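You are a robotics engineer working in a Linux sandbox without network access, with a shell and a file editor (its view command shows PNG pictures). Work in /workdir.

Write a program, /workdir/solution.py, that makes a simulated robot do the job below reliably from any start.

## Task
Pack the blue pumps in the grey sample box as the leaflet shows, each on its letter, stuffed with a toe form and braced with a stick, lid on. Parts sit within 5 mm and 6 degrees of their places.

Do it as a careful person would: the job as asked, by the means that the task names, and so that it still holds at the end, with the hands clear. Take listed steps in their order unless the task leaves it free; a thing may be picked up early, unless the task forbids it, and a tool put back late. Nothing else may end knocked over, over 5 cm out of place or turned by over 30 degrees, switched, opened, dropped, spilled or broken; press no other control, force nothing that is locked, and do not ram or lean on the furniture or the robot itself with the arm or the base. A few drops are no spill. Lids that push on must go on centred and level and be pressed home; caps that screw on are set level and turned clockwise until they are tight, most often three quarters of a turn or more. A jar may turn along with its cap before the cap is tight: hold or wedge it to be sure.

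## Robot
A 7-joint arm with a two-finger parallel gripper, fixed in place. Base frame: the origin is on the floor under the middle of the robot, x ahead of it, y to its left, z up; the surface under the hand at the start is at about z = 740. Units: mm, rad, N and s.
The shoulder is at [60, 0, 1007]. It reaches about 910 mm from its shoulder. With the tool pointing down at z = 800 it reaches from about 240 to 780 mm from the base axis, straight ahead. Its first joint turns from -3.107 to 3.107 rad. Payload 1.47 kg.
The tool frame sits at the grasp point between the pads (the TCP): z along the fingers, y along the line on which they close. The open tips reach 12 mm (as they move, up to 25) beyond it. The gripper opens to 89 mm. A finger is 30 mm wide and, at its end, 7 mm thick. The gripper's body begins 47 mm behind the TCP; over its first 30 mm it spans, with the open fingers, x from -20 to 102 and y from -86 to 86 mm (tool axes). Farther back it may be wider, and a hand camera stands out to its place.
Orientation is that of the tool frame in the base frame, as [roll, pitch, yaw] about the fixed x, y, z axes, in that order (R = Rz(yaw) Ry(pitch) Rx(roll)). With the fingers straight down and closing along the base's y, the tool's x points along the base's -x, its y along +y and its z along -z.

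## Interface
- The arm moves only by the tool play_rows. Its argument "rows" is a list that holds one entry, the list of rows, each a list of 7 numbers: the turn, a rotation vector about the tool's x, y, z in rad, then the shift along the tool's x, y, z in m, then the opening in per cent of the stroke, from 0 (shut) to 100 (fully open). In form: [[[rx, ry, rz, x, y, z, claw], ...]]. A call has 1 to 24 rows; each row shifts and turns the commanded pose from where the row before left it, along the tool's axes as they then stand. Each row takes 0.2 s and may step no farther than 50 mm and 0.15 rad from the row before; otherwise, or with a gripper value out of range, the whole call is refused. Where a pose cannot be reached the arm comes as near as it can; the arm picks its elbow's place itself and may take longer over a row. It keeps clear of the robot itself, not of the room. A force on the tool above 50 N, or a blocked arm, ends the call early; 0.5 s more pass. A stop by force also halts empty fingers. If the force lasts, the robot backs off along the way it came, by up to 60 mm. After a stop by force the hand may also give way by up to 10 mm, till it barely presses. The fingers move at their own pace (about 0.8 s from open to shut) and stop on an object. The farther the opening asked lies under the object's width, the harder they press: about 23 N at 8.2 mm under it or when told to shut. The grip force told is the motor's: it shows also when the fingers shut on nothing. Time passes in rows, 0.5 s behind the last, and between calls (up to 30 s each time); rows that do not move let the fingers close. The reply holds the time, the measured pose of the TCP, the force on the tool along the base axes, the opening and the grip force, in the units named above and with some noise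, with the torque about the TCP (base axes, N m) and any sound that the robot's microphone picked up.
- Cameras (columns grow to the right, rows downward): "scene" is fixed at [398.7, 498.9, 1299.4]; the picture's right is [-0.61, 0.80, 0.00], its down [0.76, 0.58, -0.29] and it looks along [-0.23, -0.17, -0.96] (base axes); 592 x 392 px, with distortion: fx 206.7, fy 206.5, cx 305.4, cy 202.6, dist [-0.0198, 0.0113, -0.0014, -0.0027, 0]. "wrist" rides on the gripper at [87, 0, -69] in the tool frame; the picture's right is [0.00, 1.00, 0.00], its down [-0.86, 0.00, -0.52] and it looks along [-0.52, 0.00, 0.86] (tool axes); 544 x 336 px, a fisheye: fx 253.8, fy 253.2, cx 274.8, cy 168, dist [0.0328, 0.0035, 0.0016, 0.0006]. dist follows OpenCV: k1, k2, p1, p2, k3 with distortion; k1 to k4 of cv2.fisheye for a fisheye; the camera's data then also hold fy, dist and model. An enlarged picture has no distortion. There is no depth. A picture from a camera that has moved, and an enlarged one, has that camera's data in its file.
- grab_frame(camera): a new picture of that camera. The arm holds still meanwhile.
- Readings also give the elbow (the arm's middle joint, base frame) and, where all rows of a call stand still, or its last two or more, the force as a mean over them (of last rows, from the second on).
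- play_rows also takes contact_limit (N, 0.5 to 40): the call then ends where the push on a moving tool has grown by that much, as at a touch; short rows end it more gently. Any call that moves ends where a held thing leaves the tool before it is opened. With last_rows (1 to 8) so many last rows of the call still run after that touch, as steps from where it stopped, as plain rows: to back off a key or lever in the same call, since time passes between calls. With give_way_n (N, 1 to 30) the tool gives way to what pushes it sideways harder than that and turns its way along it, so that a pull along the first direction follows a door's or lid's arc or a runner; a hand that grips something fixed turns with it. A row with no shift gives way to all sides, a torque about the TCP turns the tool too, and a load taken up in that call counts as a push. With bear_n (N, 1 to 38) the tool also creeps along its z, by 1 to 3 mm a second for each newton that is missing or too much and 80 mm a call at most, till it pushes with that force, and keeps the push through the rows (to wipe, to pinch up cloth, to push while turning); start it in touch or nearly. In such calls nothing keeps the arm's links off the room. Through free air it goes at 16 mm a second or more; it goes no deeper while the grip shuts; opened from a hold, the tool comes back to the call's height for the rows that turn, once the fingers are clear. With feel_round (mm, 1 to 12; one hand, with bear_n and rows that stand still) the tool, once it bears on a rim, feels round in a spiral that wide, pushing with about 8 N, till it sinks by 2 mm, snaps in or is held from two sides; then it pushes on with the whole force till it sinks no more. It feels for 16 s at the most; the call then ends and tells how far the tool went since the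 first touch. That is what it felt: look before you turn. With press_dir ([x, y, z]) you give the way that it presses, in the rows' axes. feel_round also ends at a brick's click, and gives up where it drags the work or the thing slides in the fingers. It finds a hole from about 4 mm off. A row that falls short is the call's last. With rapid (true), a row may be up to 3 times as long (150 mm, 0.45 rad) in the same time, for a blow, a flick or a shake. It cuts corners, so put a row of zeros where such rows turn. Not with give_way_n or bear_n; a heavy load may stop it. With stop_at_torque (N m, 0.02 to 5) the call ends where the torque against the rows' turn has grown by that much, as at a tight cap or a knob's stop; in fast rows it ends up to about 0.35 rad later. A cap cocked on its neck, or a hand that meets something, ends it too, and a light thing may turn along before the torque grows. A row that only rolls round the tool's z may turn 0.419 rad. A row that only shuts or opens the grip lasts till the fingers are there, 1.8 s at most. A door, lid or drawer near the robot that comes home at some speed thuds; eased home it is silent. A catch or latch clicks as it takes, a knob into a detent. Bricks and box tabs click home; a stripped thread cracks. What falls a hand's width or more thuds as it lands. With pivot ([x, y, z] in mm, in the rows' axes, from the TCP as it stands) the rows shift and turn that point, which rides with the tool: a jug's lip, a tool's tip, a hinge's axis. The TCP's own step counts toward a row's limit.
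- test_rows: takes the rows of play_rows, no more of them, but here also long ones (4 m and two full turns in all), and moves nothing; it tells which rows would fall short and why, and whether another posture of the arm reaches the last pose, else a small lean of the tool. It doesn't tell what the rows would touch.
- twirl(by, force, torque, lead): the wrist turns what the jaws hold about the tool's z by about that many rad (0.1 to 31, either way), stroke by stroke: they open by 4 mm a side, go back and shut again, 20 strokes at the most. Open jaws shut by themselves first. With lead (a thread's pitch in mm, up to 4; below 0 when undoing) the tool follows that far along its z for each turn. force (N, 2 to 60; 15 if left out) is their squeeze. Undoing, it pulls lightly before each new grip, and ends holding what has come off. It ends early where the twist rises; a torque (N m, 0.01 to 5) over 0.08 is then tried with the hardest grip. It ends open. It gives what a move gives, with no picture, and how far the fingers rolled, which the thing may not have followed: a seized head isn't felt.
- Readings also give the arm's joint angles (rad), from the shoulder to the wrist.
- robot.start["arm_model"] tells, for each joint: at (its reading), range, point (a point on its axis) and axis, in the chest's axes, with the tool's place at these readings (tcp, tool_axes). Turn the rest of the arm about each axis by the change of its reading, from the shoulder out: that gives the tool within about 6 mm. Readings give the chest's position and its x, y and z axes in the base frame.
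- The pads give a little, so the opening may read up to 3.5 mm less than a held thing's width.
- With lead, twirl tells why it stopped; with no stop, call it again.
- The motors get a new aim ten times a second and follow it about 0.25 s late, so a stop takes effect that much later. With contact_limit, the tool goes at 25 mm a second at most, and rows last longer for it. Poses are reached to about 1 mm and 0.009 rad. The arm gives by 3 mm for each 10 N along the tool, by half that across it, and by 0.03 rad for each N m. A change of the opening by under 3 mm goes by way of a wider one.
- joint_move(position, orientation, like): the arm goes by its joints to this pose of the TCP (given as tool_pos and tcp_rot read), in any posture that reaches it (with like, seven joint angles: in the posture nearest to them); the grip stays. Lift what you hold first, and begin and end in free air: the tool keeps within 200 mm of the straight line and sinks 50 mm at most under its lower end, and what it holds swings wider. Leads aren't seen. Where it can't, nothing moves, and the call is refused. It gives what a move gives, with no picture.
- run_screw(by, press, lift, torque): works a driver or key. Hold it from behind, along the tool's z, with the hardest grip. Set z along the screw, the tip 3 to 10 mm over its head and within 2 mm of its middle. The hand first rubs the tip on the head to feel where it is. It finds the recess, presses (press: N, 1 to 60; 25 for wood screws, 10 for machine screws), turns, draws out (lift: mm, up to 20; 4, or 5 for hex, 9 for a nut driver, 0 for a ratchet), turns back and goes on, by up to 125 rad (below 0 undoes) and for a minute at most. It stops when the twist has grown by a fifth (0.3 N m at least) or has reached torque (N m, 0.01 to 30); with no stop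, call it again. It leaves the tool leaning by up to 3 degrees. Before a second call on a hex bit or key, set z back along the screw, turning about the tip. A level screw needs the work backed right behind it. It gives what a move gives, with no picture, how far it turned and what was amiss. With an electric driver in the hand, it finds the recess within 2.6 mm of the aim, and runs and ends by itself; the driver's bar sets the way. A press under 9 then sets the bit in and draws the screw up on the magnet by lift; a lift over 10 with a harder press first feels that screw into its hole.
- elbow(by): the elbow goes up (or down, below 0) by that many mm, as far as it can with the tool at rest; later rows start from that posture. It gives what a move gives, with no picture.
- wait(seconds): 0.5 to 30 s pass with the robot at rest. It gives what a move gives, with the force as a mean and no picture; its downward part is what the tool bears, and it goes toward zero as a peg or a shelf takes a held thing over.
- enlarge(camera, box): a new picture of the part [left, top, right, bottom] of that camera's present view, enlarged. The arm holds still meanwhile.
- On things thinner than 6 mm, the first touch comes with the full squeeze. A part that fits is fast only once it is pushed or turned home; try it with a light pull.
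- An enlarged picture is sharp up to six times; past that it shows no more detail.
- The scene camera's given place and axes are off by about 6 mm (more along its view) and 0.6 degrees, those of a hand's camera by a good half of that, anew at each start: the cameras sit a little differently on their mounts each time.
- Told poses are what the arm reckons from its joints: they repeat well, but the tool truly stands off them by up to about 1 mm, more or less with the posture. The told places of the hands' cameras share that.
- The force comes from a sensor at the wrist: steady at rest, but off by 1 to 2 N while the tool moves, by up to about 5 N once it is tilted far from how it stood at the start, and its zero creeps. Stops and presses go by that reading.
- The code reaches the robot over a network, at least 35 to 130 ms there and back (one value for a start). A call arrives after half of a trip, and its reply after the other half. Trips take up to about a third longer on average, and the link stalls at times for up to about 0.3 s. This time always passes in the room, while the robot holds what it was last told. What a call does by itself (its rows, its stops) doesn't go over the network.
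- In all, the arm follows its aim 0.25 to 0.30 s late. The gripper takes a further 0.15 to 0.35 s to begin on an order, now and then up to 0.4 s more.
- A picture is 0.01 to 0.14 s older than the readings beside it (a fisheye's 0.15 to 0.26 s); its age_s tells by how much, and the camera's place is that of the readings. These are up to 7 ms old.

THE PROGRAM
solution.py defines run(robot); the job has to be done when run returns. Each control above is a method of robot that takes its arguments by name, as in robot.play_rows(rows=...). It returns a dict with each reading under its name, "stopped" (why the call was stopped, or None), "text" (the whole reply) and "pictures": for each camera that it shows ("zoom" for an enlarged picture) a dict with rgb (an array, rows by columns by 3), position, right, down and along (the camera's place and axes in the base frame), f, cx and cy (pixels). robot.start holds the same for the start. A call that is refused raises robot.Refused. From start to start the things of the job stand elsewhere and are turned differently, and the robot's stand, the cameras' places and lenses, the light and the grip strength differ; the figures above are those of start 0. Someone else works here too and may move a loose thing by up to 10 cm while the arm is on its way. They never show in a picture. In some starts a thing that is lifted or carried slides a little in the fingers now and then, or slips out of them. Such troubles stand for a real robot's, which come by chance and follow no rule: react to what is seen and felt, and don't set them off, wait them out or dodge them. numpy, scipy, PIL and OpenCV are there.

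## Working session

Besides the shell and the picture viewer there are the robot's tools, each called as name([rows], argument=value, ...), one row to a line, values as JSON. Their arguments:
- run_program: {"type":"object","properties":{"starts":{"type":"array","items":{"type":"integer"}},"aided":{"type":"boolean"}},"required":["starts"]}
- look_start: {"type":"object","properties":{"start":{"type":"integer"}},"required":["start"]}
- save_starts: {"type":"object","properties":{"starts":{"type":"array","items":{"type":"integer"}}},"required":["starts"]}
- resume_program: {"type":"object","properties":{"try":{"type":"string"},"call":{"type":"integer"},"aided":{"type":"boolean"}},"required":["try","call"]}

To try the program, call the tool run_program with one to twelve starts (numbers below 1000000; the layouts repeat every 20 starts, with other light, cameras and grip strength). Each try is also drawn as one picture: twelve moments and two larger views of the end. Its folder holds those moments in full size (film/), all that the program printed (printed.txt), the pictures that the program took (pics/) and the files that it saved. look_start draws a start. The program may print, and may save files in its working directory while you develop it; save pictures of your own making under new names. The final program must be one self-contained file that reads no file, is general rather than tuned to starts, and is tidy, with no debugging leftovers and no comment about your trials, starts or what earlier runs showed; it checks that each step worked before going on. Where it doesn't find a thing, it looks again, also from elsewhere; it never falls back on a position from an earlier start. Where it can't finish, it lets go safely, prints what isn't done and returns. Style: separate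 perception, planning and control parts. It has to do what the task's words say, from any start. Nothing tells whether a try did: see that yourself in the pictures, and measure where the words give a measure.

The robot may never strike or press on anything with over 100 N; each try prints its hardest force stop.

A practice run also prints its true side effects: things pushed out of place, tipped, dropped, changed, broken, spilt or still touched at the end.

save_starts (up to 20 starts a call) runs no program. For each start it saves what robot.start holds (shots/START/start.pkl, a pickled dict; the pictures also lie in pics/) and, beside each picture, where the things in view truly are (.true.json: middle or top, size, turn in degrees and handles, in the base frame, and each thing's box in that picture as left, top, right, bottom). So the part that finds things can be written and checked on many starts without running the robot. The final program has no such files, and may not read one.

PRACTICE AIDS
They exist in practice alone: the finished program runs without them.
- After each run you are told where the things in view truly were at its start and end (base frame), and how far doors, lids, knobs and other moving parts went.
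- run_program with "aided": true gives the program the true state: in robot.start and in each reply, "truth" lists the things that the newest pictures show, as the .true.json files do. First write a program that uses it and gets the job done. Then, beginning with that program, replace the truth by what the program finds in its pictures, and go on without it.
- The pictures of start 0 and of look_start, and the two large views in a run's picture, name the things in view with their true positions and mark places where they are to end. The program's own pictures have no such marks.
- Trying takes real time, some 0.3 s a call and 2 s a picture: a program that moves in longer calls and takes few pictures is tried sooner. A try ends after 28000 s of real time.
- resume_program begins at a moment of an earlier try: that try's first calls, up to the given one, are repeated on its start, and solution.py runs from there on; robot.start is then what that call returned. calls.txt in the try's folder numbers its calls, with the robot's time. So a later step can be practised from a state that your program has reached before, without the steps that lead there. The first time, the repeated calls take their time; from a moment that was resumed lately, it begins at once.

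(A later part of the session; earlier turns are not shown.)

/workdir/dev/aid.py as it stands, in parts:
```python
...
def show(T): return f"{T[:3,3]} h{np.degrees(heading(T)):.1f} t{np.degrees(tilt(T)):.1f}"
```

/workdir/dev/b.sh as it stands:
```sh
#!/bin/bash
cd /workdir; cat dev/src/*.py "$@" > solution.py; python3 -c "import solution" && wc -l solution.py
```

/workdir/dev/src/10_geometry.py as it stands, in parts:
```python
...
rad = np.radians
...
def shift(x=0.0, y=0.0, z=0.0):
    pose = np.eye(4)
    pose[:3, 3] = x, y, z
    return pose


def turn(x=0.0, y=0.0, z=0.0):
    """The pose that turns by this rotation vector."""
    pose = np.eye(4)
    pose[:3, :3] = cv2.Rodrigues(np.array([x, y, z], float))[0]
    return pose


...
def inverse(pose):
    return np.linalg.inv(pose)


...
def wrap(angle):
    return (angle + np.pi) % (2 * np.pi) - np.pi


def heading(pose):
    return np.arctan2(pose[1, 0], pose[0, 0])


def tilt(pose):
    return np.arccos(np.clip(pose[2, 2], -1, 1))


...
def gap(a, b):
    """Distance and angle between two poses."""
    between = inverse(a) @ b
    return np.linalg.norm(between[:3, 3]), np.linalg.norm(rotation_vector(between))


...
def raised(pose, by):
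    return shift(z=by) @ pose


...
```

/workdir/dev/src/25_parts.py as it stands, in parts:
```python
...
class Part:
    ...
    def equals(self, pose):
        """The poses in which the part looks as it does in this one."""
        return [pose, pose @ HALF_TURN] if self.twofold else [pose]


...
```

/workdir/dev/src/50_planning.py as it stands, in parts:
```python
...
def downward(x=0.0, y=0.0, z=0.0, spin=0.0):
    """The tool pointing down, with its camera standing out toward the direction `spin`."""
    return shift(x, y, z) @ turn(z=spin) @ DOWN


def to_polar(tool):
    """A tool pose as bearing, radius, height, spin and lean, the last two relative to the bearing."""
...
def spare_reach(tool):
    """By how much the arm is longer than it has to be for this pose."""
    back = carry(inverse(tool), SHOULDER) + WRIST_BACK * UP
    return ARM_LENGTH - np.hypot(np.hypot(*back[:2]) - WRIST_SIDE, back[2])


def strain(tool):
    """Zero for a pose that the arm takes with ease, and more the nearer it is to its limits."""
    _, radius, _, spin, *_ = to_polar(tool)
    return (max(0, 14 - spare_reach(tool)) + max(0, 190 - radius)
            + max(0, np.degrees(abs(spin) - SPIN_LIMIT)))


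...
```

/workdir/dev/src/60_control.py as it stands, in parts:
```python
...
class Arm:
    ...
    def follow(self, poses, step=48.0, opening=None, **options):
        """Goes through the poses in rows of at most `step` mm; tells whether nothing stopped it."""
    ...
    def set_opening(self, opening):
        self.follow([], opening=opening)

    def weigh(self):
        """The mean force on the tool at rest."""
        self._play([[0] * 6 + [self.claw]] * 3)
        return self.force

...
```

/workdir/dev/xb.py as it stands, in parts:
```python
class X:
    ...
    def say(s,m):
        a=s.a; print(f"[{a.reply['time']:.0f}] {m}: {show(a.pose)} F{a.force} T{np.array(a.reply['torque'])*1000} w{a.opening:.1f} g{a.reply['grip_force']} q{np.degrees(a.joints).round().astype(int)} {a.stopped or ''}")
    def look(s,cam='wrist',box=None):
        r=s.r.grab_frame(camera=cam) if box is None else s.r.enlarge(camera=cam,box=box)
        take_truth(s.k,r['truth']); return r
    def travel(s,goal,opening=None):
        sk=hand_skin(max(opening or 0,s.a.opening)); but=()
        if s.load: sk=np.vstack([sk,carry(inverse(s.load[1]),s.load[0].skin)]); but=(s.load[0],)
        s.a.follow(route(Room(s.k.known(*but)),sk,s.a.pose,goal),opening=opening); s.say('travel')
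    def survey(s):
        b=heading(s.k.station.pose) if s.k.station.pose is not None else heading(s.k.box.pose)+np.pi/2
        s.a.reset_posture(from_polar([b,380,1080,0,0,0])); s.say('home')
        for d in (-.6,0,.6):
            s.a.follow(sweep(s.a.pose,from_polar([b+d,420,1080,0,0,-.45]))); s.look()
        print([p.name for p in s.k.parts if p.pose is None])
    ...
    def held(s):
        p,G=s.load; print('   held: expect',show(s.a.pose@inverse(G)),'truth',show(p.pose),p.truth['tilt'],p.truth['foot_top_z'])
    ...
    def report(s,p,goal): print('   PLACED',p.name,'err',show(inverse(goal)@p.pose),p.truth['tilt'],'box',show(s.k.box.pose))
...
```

resume_program(try="runs/008_start16", call=62, aided=true)

```text
start 16: the program ran to its end; ended at 265 s after 105 calls; force stops 0; side effects: none; picture: runs/009_start16/film.png
truly, at the start (base frame, mm): sample box middle [505.0, 15.0, 787.0], turned -90.0 degrees; sample box lid middle [486.0, 314.0, 756.0], turned -6.0 degrees; box divider middle [361.0, 6.0, 775.0], turned -89.0 degrees; left blue pump middle [468.0, -314.0, 781.0], turned -180.0 degrees; pulp toe form middle [575.0, -245.0, 755.0], turned -170.0 degrees; shoe stick middle [666.0, -283.0, 759.0], turned 161.0 degrees; right blue pump middle [379.0, -314.0, 781.0], turned -180.0 degrees; pulp toe form middle [562.0, -329.0, 755.0], turned -180.0 degrees; shoe stick middle [706.0, -297.0, 759.0], turned 161.0 degrees; drying sachet middle [550.0, -403.0, 748.0], turned -69.0 degrees; heel tip carton middle [744.0, 319.0, 752.0], turned 160.0 degrees; leaflet middle [722.0, 0.0, 963.0], turned -90.0 degrees; stick rest middle [685.0, -290.0, 750.0], turned -109.0 degrees
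truly, at the end (base frame, mm): sample box middle [537.0, -208.0, 787.0], turned -64.0 degrees; sample box lid middle [486.0, 314.0, 756.0], turned -6.0 degrees; box divider middle [531.0, -185.0, 777.0], turned -65.0 degrees; left blue pump middle [564.0, -168.0, 783.0], turned -154.0 degrees; pulp toe form middle [588.0, -214.0, 763.0], turned -154.0 degrees; shoe stick middle [703.0, -321.0, 759.0], turned 162.0 degrees; right blue pump middle [486.0, -206.0, 783.0], turned 26.0 degrees; pulp toe form middle [465.0, -157.0, 763.0], turned 27.0 degrees; shoe stick middle [745.0, -334.0, 759.0], turned 162.0 degrees; drying sachet middle [558.0, -346.0, 800.0], turned -64.0 degrees; stick rest middle [724.0, -329.0, 750.0], turned -108.0 degrees; flannel middle [456.0, -593.0, 757.0], its own corners [[350.0, -578.0, 742.0], [440.0, -631.0, 742.0], [558.0, -621.0, 741.0], [480.0, -529.0, 741.0]], 23% lying open; leaflet middle [722.0, 0.0, 963.0], turned -90.0 degrees
 g22.8 q[-24  72  -9  23   6  97  81] 
   held: expect [ 658.  -273.   832.3] h-109.2 t12.0 truth [ 745. -334.  759.] h-108.0 t0.0 81 [755.0, 763.0]
[228] travel: [ 495.2 -211.3  875.3] h116.9 t166.8 F[-0.2 -0.4 -0.3] T[ 50. -20.   0.] w0.0 g22.8 q[ -42   10   22  122  -22   51 -122] 
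   held: expect [ 504.3 -236.6  859.8] h116.9 t13.2 truth [ 745. -334.  759.] h-108.0 t0.0 81 [755.0, 763.0]
[231] near: [ 495.6 -210.2  810.4] h116.9 t166.7 F[-0.3  0.1 -0.3] T[-30. -20.  10.] w0.0 g22.5 q[ -41   18   20  124  -29   43 -116] 
   held: expect [ 504.7 -235.6  795. ] h116.9 t13.3 truth [ 745. -334.  759.] h-108.0 t0.0 81 [755.0, 763.0]
[234] set: [ 496.  -210.9  795.1] h117.2 t166.5 F[-0.3  0.1 -0.3] T[-30. -20.  20.] w0.0 g22.7 q[ -40   20   19  124  -31   42 -114] 
   PLACED stick err [-190.7 -175.9  -21. ] h135.9 t13.4 81 box [ 538. -209.  740.] h-64.0 t0.0
{'name': 'shoe stick', 'centre': [745.0, -334.0, 759.0], 'size': [7.0, 150.0, 7.0], 'yaw': 162.0, 'tilt': 81, 'foot_top_z': [755.0, 763.0]} [-227.2 -171.2   16.5] h136.0 t0.0 [53.7  3.3  5. ] h1.0 t0.0
[245] travel: [ 549.8 -403.9  831.4] h-69.1 t179.9 F[-0.6  0.1  0. ] T[-20. -70.  10.] w66.5 g0.1 q[-36  40  -4  83   3  57  28] 
[248] down: [ 550.2 -403.2  771. ] h-69.0 t179.9 F[ 0.  -1.2  0.5] T[80. 10. 30.] w66.5 g0.0 q[-36  45  -4  84   4  51  27] 
[250] shut: [ 550.2 -402.9  771.1] h-69.0 t179.6 F[-0.5  0.3 -0.3] T[-40. -60.   0.] w50.2 g27.4 q[-36  45  -4  84   4  50  27] 
[254] lift: [ 550.4 -402.6  821.1] h-69.0 t179.6 F[-0.6  0.  -0.5] T[  0. -70. -10.] w50.2 g27.8 q[-36  41  -4  83   4  56  27] 
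   held: expect [ 550.2 -402.7  790. ] h21.0 t0.0 truth [ 551. -403.  790.] h21.0 t0.0 0 [790.0, 807.0]
[256] travel: [ 557.7 -346.3  885. ] h-64.3 t179.6 F[-0.5 -0.1 -0.2] T[ 10. -60.   0.] w50.2 g27.8 q[-32  31  -4  89   3  61  28] 
   held: expect [ 557.4 -346.4  853.9] h25.7 t0.2 truth [ 558. -346.  854.] h26.0 t0.0 0 [854.0, 870.0]
[259] near: [ 557.6 -346.3  838.2] h-63.8 t179.7 F[-0.6  0.  -0.5] T[  0. -80.   0.] w50.2 g27.6 q[-34  34  -2  92   1  55  28] 
   held: expect [ 557.3 -346.4  807.1] h26.2 t0.3 truth [ 557. -346.  807.] h26.0 t0.0 0 [807.0, 823.0]
[261] set: [ 557.8 -346.   825.1] h-63.8 t179.6 F[-0.5 -0.5  0.5] T[ -20. -100.   20.] w50.2 g27.9 q[-33  35  -2  93   1  52  28] 
[262] open: [ 557.7 -345.9  824.9] h-63.8 t179.6 F[-0.6  0.  -0.2] T[-10. -80.  10.] w55.9 g0.0 q[-33  35  -2  93   1  52  28] 
   PLACED sachet err [ 0.4 -0.2 -2.5] h0.0 t0.0 0 box [ 537. -208.  740.] h-64.0 t0.0
```

```bash
cd /workdir; head -52 runs/009_start16/printed.txt | cut -c1-170
```

```text
[102] home: [ 440.    -0.5 1079.6] h-0.1 t179.8 F[-0.3 -0.3 -0.1] T[ 40. -30.  10.] w87.8 g0.1 q[ -1 -19   0 118   0  81   0] 
[]
[115] travel: [ 570.6 -217.8  846.5] h100.2 t179.8 F[-0.2 -0.5 -0.1] T[ 60. -20.   0.] w31.5 g0.1 q[ -10   25  -15  106    8   50 -129] 
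[118] down: [ 570.4 -218.1  787.7] h99.8 t179.7 F[-0.6  0.2  0. ] T[-30. -70.  10.] w31.5 g0.0 q[  -9   31  -16  107   12   43 -131] 
[120] shut: [ 570.3 -217.9  787.7] h99.8 t179.6 F[-0.3 -0.1 -0.1] T[ 10. -30.   0.] w17.9 g27.9 q[  -9   31  -15  108   12   43 -131] 
[124] lift: [ 570.4 -217.7  837.7] h99.8 t179.9 F[-0.3 -0.3 -0.1] T[ 40. -50.  10.] w17.9 g27.9 q[  -8   26  -16  106    9   49 -129] 
   held: expect [ 574.9 -244.9  789.6] h-80.0 t0.3 truth [ 575.  -245.   790.5] h-80.0 t0.0 0 [790.0, 821.0]
[127] travel: [540.1  53.7 880.8] h90.2 t174.6 F[-0.3 -0.3 -0.3] T[ 40. -30.   0.] w17.9 g27.8 q[ 12   5  -5 127   0  42 -84] 
   held: expect [544.4  26.4 832.7] h-89.6 t5.0 truth [543.   26.  833.5] h-90.0 t0.0 5 [831.0, 867.0]
[131] in: [542.2  53.7 811.5] h89.7 t174.5 F[-0.6  0.2 -0.2] T[-30. -80.   0.] w17.9 g28.0 q[ 11  14  -5 130   2  31 -84] 
   held: expect [546.4  26.3 763.4] h-90.1 t5.1 truth [545.   26.  764.5] h-90.0 t0.0 5 [762.0, 797.0]
[135] slid: [542.   12.8 799.6] h89.7 t174.5 F[-0.4  0.1 -0.2] T[-10. -50. -10.] w17.9 g27.9 q[  7  15  -6 131   2  29 -90] 
   held: expect [546.2 -15.  751.8] h-90.1 t5.1 truth [545.  -15.  752.5] h-90.0 t0.0 5 [750.0, 786.0]
[136] open: [542.   12.9 799.6] h89.7 t174.5 F[-0.6  0.1  0.1] T[-20. -80.   0.] w22.8 g0.1 q[  7  15  -6 131   2  29 -90] 
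   PLACED toe form err [-3.   0.3 -0.5] h2.0 t0.0 1 box [506.  15. 740.] h-90.0 t0.0
[142] travel: [ 562.6 -301.3  845.6] h90.1 t179.8 F[-0.5 -0.1  0.1] T[ 10. -70.   0.] w31.9 g0.1 q[ -17   31  -17   97   11   54 -128] 
[146] down: [ 562.1 -301.   787.5] h90.1 t179.8 F[-0.3  0.1 -0.1] T[-20. -40.  10.] w31.9 g0.0 q[ -16   36  -17   99   14   47 -130] 
[147] shut: [ 562.1 -300.9  787.6] h90.1 t179.8 F[-0.4  0.  -0.1] T[-10. -40.   0.] w17.9 g28.2 q[ -16   36  -17   99   14   47 -130] 
[151] lift: [ 562.7 -301.3  837.1] h90.1 t179.8 F[-0.5 -0.1 -0.2] T[ 10. -60.   0.] w17.9 g27.3 q[ -16   32  -18   98   11   53 -128] 
   held: expect [ 562.6 -329.4  789. ] h-90.0 t0.0 truth [ 562.  -330.   789.5] h-90.0 t0.0 0 [790.0, 820.0]
[160] travel: [462.6  22.2 879.7] h-89.0 t172.5 F[-0.5  0.2 -0.2] T[-40. -50.  10.] w17.9 g27.5 q[ 24   0 -21 131   0  56  92] 
   held: expect [455.8  50.3 832.1] h90.9 t7.7 truth [ 562.  -330.   789.5] h-90.0 t0.0 0 [790.0, 820.0]
[163] in: [462.   20.4 812.6] h-89.0 t172.0 F[-0.2  0.1 -0.2] T[-20. -10.  10.] w17.9 g28.1 q[ 29   8 -26 135   6  46  88] 
   held: expect [454.8  48.5 765. ] h90.9 t8.2 truth [ 562.  -330.   789.5] h-90.0 t0.0 0 [790.0, 820.0]
[168] slid: [461.5  62.  799.8] h-89.0 t172.0 F[-0.7  0.  -0.4] T[-10. -80.  10.] w17.9 g27.9 q[ 31  11 -23 134   8  44  92] 
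   held: expect [454.3  90.1 752.2] h90.9 t8.2 truth [ 562.  -330.   789.5] h-90.0 t0.0 0 [790.0, 820.0]
[169] open: [461.3  62.  799.8] h-89.0 t172.6 F[-0.3  0.  -0.3] T[  0. -30.   0.] w22.8 g0.0 q[ 32  10 -23 135   7  43  92] 
   PLACED toe form err [-421.8  -98.9   41.5] h179.0 t0.0 0 box [506.  15. 740.] h-90.0 t0.0
spare -4.969112099892413
[176] travel: [ 653.7 -299.1  836. ] h-108.9 t167.8 F[-0.3 -0.4 -0.2] T[ 50. -30. -10.] w20.1 g0.2 q[-19  71 -27  28  23  96  77] 
[180] down: [ 659.5 -305.4  785.3] h-108.9 t168.3 F[-0.6  0.3  0.1] T[-50. -60.   0.] w20.1 g0.0 q[-25  77  -8  23   6  92  81] 
[182] shut: [ 659.5 -305.5  786.5] h-108.9 t168.4 F[-0.4 -0.4  1.3] T[ 40. -50. -10.] w0.0 g21.1 q[-25  77  -8  23   6  92  81] 
   held: expect [ 661.  -279.6  799.6] h-108.9 t11.7 truth [ 662. -282.  759.] h-109.0 t0.0 9 [755.0, 763.0]
[194] travel: [462.9  25.8 875.1] h94.0 t166.5 F[-0.6  0.1 -0.2] T[-20. -70.  20.] w0.0 g22.2 q[  0   3   8 129 -10  60 -80] 
   held: expect [461.3  -1.1 859.7] h94.0 t13.5 truth [ 662. -282.  759.] h-109.0 t0.0 9 [755.0, 763.0]
[197] near: [464.4  24.9 810.8] h94.0 t166.5 F[-0.7 -0.4 -0.2] T[ 40. -80.  20.] w0.0 g22.3 q[  0  10   8 132 -13  50 -77] 
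   held: expect [462.8  -2.  795.4] h94.0 t13.5 truth [ 662. -282.  759.] h-109.0 t0.0 9 [755.0, 763.0]
[200] set: [463.5  24.9 795.1] h93.9 t166.8 F[-0.3  0.  -0.3] T[-20. -30.  10.] w0.0 g22.1 q[  0  12   7 133 -14  47 -76] 
   PLACED stick err [-287.  -188.6  -34.2] h158.4 t13.4 9 box [505.  14. 740.] h-90.0 t0.0
{'name': 'shoe stick', 'centre': [662.0, -282.0, 759.0], 'size': [7.0, 150.0, 7.0], 'yaw': 161.0, 'tilt': 9, 'foot_top_z': [755.0, 763.0]} [319.  114.   16.5] h-19.0 t0.0
spare -43.86950454290093
[213] travel: [ 655.2 -297.7  837. ] h-109.2 t167.8 F[-5.6  0.6  3.2] T[ -20. -100.    0.] w18.6 g0.1 q[-24  71  -9  24   6  96  81] 
[215] down: [ 655.9 -298.6  835.6] h-109.2 t168.0 F[-0.3 -0.3 -0.2] T[ 40. -20. -10.] w20.1 g0.0 q[-24  72  -9  23   7  97  81] stopped in row 2: the force on the tool ch
[216] shut: [ 656.  -298.4  837. ] h-109.2 t168.0 F[-0.1 -0.3 -0.2] T[30.  0.  0.] w0.0 g22.8 q[-24  72  -9  23   6  97  81] 
   held: expect [ 658.  -273.   832.3] h-109.2 t12.0 truth [ 745. -334.  759.] h-108.0 t0.0 81 [755.0, 763.0]
[228] travel: [ 495.2 -211.3  875.3] h116.9 t166.8 F[-0.2 -0.4 -0.3] T[ 50. -20.   0.] w0.0 g22.8 q[ -42   10   22  122  -22   51 -122] 
   held: expect [ 504.3 -236.6  859.8] h116.9 t13.2 truth [ 745. -334.  759.] h-108.0 t0.0 81 [755.0, 763.0]
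[231] near: [ 495.6 -210.2  810.4] h116.9 t166.7 F[-0.3  0.1 -0.3] T[-30. -20.  10.] w0.0 g22.5 q[ -41   18   20  124  -29   43 -116] 
   held: expect [ 504.7 -235.6  795. ] h116.9 t13.3 truth [ 745. -334.  759.] h-108.0 t0.0 81 [755.0, 763.0]
[234] set: [ 496.  -210.9  795.1] h117.2 t166.5 F[-0.3  0.1 -0.3] T[-30. -20.  20.] w0.0 g22.7 q[ -40   20   19  124  -31   42 -114] 
   PLACED stick err [-190.7 -175.9  -21. ] h135.9 t13.4 81 box [ 538. -209.  740.] h-64.0 t0.0
{'name': 'shoe stick', 'centre': [745.0, -334.0, 759.0], 'size': [7.0, 150.0, 7.0], 'yaw': 162.0, 'tilt': 81, 'foot_top_z': [755.0, 763.0]} [-227.2 -171.2   16.5] h136.0 
```

View /workdir/runs/009_start16/film.png

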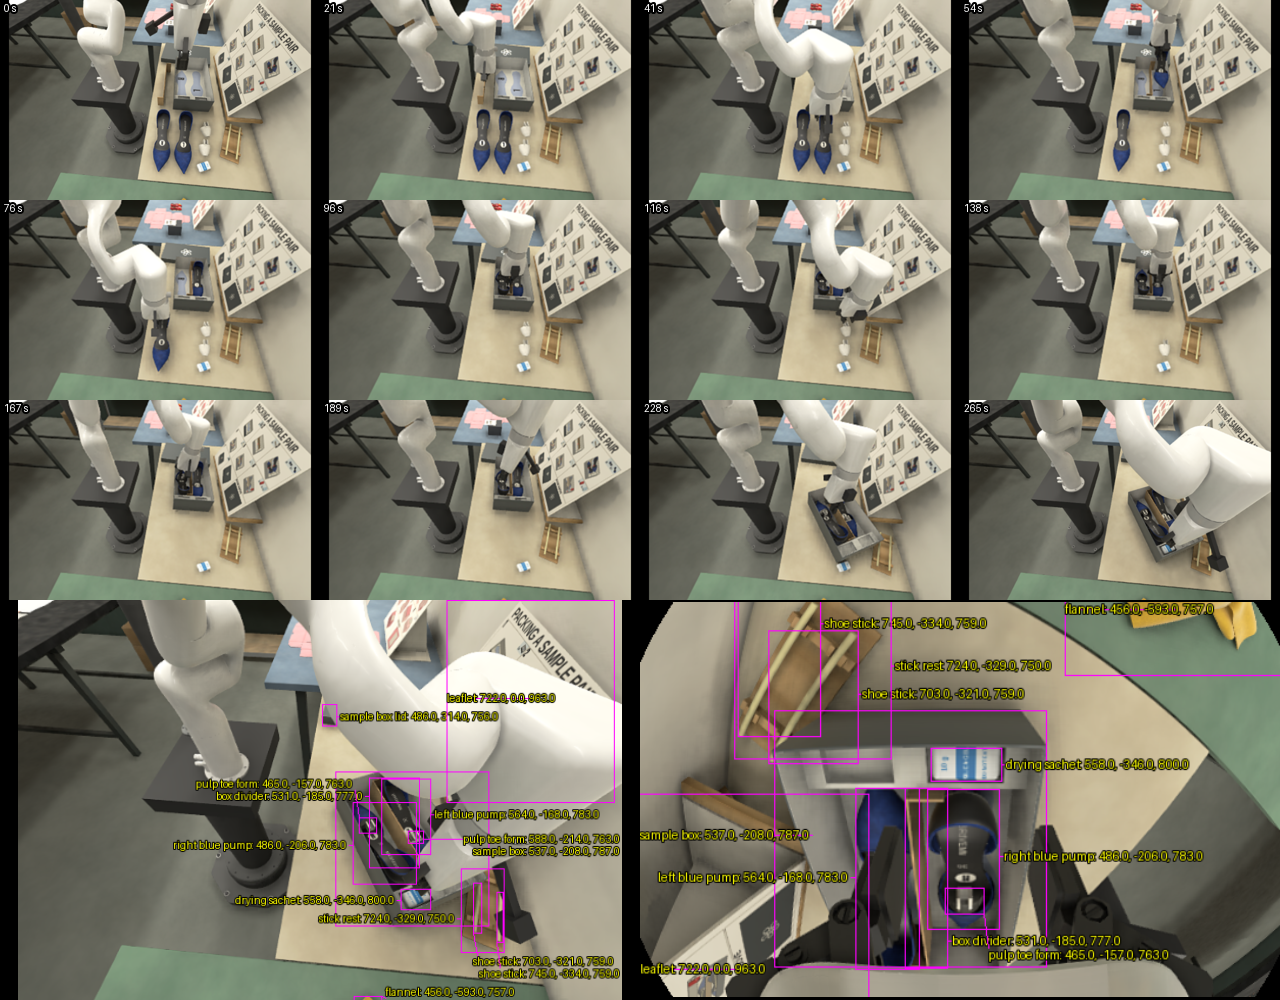

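```bash
cd /workdir; awk '$2>168 && $2<177' runs/009_start16/calls.txt
cat > dev/x3.py <<'EOF'
def run(robot):
    x=X(robot); k=x.k; a=x.a; a.set_opening(88); x.survey()
    k.forms.sort(key=lambda f:gap(f.pose,k.pumps[0].pose)[0]+abs(wrap(heading(f.pose)-heading(k.pumps[0].pose)))*100)
    for p,f,st in zip(k.pumps,k.forms,k.sticks):
        st.pose=min(st.equals(st.pose),key=lambda T:T[1,0])
        G=downward(24,0,24.7-5,0)
        st.pose=min((st.pose@turn(x=rad(v)) for v in range(-30,31,5)),key=lambda T:strain(T@G)+tilt(T)); T=st.pose@G; print('spare',spare_reach(T))
        x.travel(T@shift(z=-60),20); x.look(); a.follow([T@shift(z=-20)]); a.follow([T],step=4,contact_limit=4); x.say('down')
        a.set_opening(0); x.say('shut'); x.load=(st,G); a.follow([raised(a.pose,15)],step=4); a.follow([a.pose@shift(z=-50)]); x.look(); x.held()
        goal=f.pose@shift(-13.5,0,20.5)@turn(y=rad(9))@shift(-75,0,0)@turn(x=rad(10))
        T=goal@G; x.travel(raised(T,80)); x.look(); x.held()
        a.follow([raised(T,16)],step=5,contact_limit=3); x.say('near'); x.look(); x.held()
        a.follow([raised(T,0)],step=2,contact_limit=2); x.say('set'); x.look()
        a.set_opening(14); x.load=None; a.follow([a.pose@shift(z=-20)],step=5); a.follow([raised(a.pose,60)]); x.look(); x.report(st,goal); print(st.truth, show(inverse(p.pose)@st.pose),show(inverse(p.pose)@f.pose))
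    # lid: drag by pressing on its top
    L=k.lid; L.pose=min(L.equals(L.pose),key=lambda T:abs(heading(T)))
    T=L.pose@downward(0,0,32+12,0); x.travel(raised(T,40),88)
    a.follow([raised(T,8)]); a.follow([raised(T,-3)],step=2,contact_limit=3); x.say('touch')
    goal=shift(298.5-45+162.5,L.pose[1,3],740)@downward(0,0,0,0); goal[2,3]=a.pose[2,3]
    a.follow([goal],step=6,bear_n=4); x.say('dragged'); a.follow([raised(a.pose,150)]); x.look(); print('lid',show(L.pose))
    # side grip
    G=shift(-162.5+2,0,16)@turn(y=np.pi/2)@turn(z=np.pi/2)
    T=L.pose@G; print('spare',spare_reach(T),to_polar(T))
    x.travel(raised(T@shift(z=-50),150),60); x.look(); a.follow([T@shift(z=-50)],step=25); x.say('low'); x.look(); x.look('scene')
    a.follow([T],step=4,contact_limit=4); x.say('in'); a.set_opening(0); x.say('shut'); x.load=(L,inverse(L.pose)@a.pose)
    a.follow([raised(a.pose,20)],step=4); a.weigh(); x.say('lift'); x.look(); x.held()
    a.follow([raised(a.pose,130)],step=20); a.weigh(); x.say('lift'); x.look(); x.held()
EOF
dev/b.sh dev/aid.py dev/xb.py dev/x3.py
```

```text
106 168.8 s play_rows
107 170.4 s play_rows
108 171.6 s play_rows
109 171.7 s grab_frame
110 176.0 s play_rows
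111 176.1 s grab_frame
837 solution.py
```

resume_program(try="runs/009_start16", call=109, aided=true)

```text
start 16: the program ran to its end; ended at 261 s after 64 calls; force stops 1, the hardest at 58 N; side effects: none; picture: runs/010_start16/film.png
truly, at the start (base frame, mm): sample box middle [505.0, 15.0, 787.0], turned -90.0 degrees; sample box lid middle [486.0, 314.0, 756.0], turned -6.0 degrees; box divider middle [361.0, 6.0, 775.0], turned -89.0 degrees; left blue pump middle [468.0, -314.0, 781.0], turned -180.0 degrees; pulp toe form middle [575.0, -245.0, 755.0], turned -170.0 degrees; shoe stick middle [666.0, -283.0, 759.0], turned 161.0 degrees; right blue pump middle [379.0, -314.0, 781.0], turned -180.0 degrees; pulp toe form middle [562.0, -329.0, 755.0], turned -180.0 degrees; shoe stick middle [706.0, -297.0, 759.0], turned 161.0 degrees; drying sachet middle [550.0, -403.0, 748.0], turned -69.0 degrees; heel tip carton middle [744.0, 319.0, 752.0], turned 160.0 degrees; leaflet middle [722.0, 0.0, 963.0], turned -90.0 degrees; stick rest middle [685.0, -290.0, 750.0], turned -109.0 degrees
truly, at the end (base frame, mm): sample box middle [425.0, 38.0, 787.0], turned -91.0 degrees; sample box lid middle [486.0, 313.0, 756.0], turned -5.0 degrees; box divider middle [426.0, 61.0, 777.0], turned -92.0 degrees; left blue pump middle [465.0, 59.0, 783.0], turned 178.0 degrees; pulp toe form middle [464.0, 8.0, 763.0], turned 180.0 degrees; shoe stick middle [619.0, -12.0, 744.0], turned 144.0 degrees; right blue pump middle [377.0, 61.0, 783.0], turned -1.0 degrees; pulp toe form middle [379.0, 112.0, 763.0], turned 1.0 degrees; shoe stick middle [411.0, 12.0, 756.0], turned 19.0 degrees; drying sachet middle [550.0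, -403.0, 748.0], turned -69.0 degrees; heel tip carton middle [744.0, 319.0, 752.0], turned 160.0 degrees; leaflet middle [471.0, 385.0, 811.0], turned -98.0 degrees; size label middle [350.0, 664.0, 815.0], turned -94.0 degrees; label feeder middle [387.0, 661.0, 777.0], turned -94.0 degrees; pink shoebox right inner wall middle [223.0, 725.0, 741.0], turned to 0.0 degrees (shut 90.0, open 0.0)
truly, parts that move: pink shoebox right inner wall turns from 90 (shut) to 0 (open) degrees: 0 at the start, 0 to 0 on the way, 0 at the end
ool changed by as much as was asked; the commanded pose now lies on the row's line, as far along as the tool got
   held: expect [401.2  11.1 820.6] h98.2 t13.1 truth [ 702. -296.  823.] h-110.0 t0.0 3 [817.0, 829.0]
[229] set: [400.7  38.3 835.7] h98.2 t166.9 F[-0.6  0.1  0.7] T[ 50. -70.  20.] w6.8 g27.3 q[ -7  -5  18 144  -9  50 -80] stopped in row 3: the force on the tool changed by as much as was asked; the commanded pose now lies on the row's line, as far along as the tool got
   PLACED stick err [-348.7 -253.2   33.1] h153.3 t13.4 3 box [425.  38. 740.] h-91.0 t0.0
{'name': 'shoe stick', 'centre': [702.0, -296.0, 823.0], 'size': [7.0, 150.0, 7.0], 'yaw': 160.0, 'tilt': 3, 'foot_top_z': [817.0, 829.0]} [-351.3 -326.2   80.5] h161.0 t0.0 [51.   3.9  5. ] h3.0 t0.0
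[238] travel: [495.4 305.  836.9] h-5.2 t178.4 F[  1.5 -17.4  23. ] T[-600. -250.  510.] w88.9 g3.2 q[ 16  22  21 113 -13  47  50] 
[240] touch: [496.3 309.3 835.5] h-4.6 t177.3 F[-0.8  0.7  2.2] T[-260.  -50.  140.] w88.2 g0.6 q[ 17  23  20 112 -14  47  51] stopped in row 3: the force on the tool changed by as much as was asked; the commanded pose now lies on the row's line, as far along as the tool got
[244] dragged: [420.3 306.8 836.6] h-0.9 t179.4 F[ 2.1 -9.1  4.5] T[-380. -120.    0.] w88.9 g3.9 q[ 16  13  25 126  -7  43  46] 
lid [486. 313. 740.] h-5.0 t0.0
spare 294.01204998077327 [  0.9 421.6 756.    0.6  -1.3  -0.9]
[250] travel: [276.2 332.1 906.2] h84.8 t90.1 F[-0.3  0.2 -0.7] T[-20. -80. -20.] w59.7 g0.1 q[ 43  29  54 142 -90 114  72] 
[252] low: [276.6 332.1 756.1] h85.2 t90.1 F[-3.1  0.2  0. ] T[-20.  10.  40.] w60.0 g0.1 q[ 55  58  38 129 -99 122  87] 
[253] in: [276.7 332.1 756.1] h85.2 t90.2 F[-3.3 -0.5 -0.2] T[-30. -10.  80.] w60.0 g0.1 q[ 55  58  38 129 -99 121  87] stopped in row 3: the force on the tool changed by as much as was asked; the commanded pose now lies on the row's line, as far along as the tool got
[255] shut: [277.  331.8 756.2] h85.1 t89.9 F[-0.4  0.1 -1. ] T[ -30. -130.   10.] w0.0 g17.3 q[ 55  58  38 129 -99 121  87] 
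[258] lift: [277.6 332.1 776.1] h85.1 t90.0 F[-0.6 -0.1 -1. ] T[ -20. -130.   30.] w0.0 g17.6 q[ 54  55  39 131 -98 121  85] 
   held: expect [486.6 313.3 759.5] h-5.0 t0.1 truth [486. 313. 740.] h-5.0 t0.0 0 [740.0, 772.0]
[261] lift: [277.1 331.9 905.9] h85.1 t90.0 F[-0.3  0.2 -0.6] T[-20. -80. -20.] w0.0 g17.7 q[ 43  29  54 142 -90 114  72] 
   held: expect [486.1 313.1 889.3] h-5.0 t0.1 truth [486. 313. 740.] h-5.0 t0.0 0 [740.0, 772.0]
```

```bash
cd /workdir; cut -c1-200 $(ls -d runs/* | tail -1)/printed.txt | head -24
```

```text
[176] home: [ 439.8   -0.1 1080.4] h0.1 t179.9 F[-0.7 -0.1 -0.4] T[ 10. -90.   0.] w87.8 g0.0 q[  0 -19   0 118   0  81   0] 
[]
spare 51.93669536502182
[189] travel: [ 659.5 -304.1  837.6] h-108.9 t180.0 F[-0.2  0.   0.1] T[-10. -20.   0.] w20.5 g0.0 q[-22  49  -8  67   7  65  79] 
[192] down: [ 657.8 -305.7  777.8] h-109.0 t180.0 F[-0.5 -0.1  0. ] T[ 10. -70.  10.] w20.5 g0.1 q[-22  53  -8  70   8  58  78] 
[194] shut: [ 657.8 -305.7  777.8] h-109.0 t180.0 F[-0.5 -0.2 -0.3] T[ 20. -70.   0.] w6.8 g27.6 q[-22  53  -8  70   8  58  78] 
   held: expect [ 666.7 -283.   821.2] h-109.0 t0.5 truth [ 666. -283.  818.] h-109.0 t0.0 12 [799.0, 838.0]
[201] travel: [538.6  47.4 883.5] h-87.7 t165.1 F[-2.9 -1.6  4.5] T[ 260. -670.  110.] w6.8 g27.8 q[  1   2   2 133  17  35  78] 
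   held: expect [541.3  74.6 868.7] h-87.7 t14.9 truth [543.  74. 861.] h-86.0 t0.0 29 [829.0, 893.0]
[202] near: [539.2  48.  877.3] h-87.6 t165.3 F[-0.5  0.2  0.4] T[  30. -410.   30.] w6.8 g28.3 q[  1   3   2 133  17  34  78] stopped in row 3: the force on the tool changed by as much as was asked; 
   held: expect [541.7  75.1 862.4] h-87.6 t14.7 truth [543.  75. 855.] h-86.0 t0.0 29 [822.0, 887.0]
[203] set: [539.1  47.6 877.8] h-87.9 t165.7 F[-0.7 -0.1  0.5] T[  10. -390.   40.] w6.8 g27.9 q[  1   3   2 133  17  35  79] stopped in row 2: the force on the tool changed by as much as was asked; t
   PLACED stick err [49.3  3.3 -0.6] h-179.4 t13.4 155 box [443.  30. 740.] h-86.0 t0.0
{'name': 'shoe stick', 'centre': [547.0, 27.0, 772.0], 'size': [7.0, 150.0, 7.0], 'yaw': 1.0, 'tilt': 155, 'foot_top_z': [739.0, 805.0]} [32.5 58.9 29.5] h177.0 t0.0 [51.2 -4.6  5. ] h1.0 t0.0
spare 32.866338931630594
[211] travel: [ 691.5 -316.9  837.2] h-108.8 t175.1 F[-0.5 -0.1  0.3] T[ 10. -60.  10.] w20.1 g0.1 q[-21  53 -11  61  10  62  77] 
[214] down: [ 697.  -319.4  777.9] h-109.1 t175.3 F[-0.2  0.1 -0.2] T[-30. -10.   0.] w20.1 g0.1 q[-21  60 -10  59  11  58  77] 
[215] shut: [ 696.8 -319.2  779. ] h-109.1 t175.3 F[-0.3 -0.1 -0.3] T[ 10. -30.  10.] w6.8 g27.4 q[-21  59 -10  59  11  58  77] 
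   held: expect [ 701.9 -296.7  823.8] h-109.3 t4.8 truth [ 702. -296.  823.] h-110.0 t0.0 3 [817.0, 829.0]
[225] travel: [398.6  37.2 874.4] h98.5 t166.5 F[-0.7 -0.2 -0.2] T[ 20. -80.  10.] w6.8 g27.5 q[ -7 -10  18 142  -7  58 -83] 
   held: expect [399.1  10.2 859. ] h98.5 t13.5 truth [ 702. -296.  823.] h-110.0 t0.0 3 [817.0, 829.0]
[228] near: [400.6  38.  836. ] h98.2 t166.9 F[-0.7  0.5  0.5] T[  0. -80.  40.] w6.8 g27.5 q[ -7  -5  18 144  -9  50 -80] stopped in row 10: the force on the tool changed by as much as was asked; the
   held: expect [401.2  11.1 820.6] h98.2 t13.1 truth [ 702. -296.  823.] h-110.0 t0.0 3 [817.0, 829.0]
[229] set: [400.7  38.3 835.7] h98.2 t166.9 F[-0.6  0.1  0.7] T[ 50. -70.  20.] w6.8 g27.3 q[ -7  -5  18 144  -9  50 -80] stopped in row 3: the force on the tool changed by as much as was asked; the c
```

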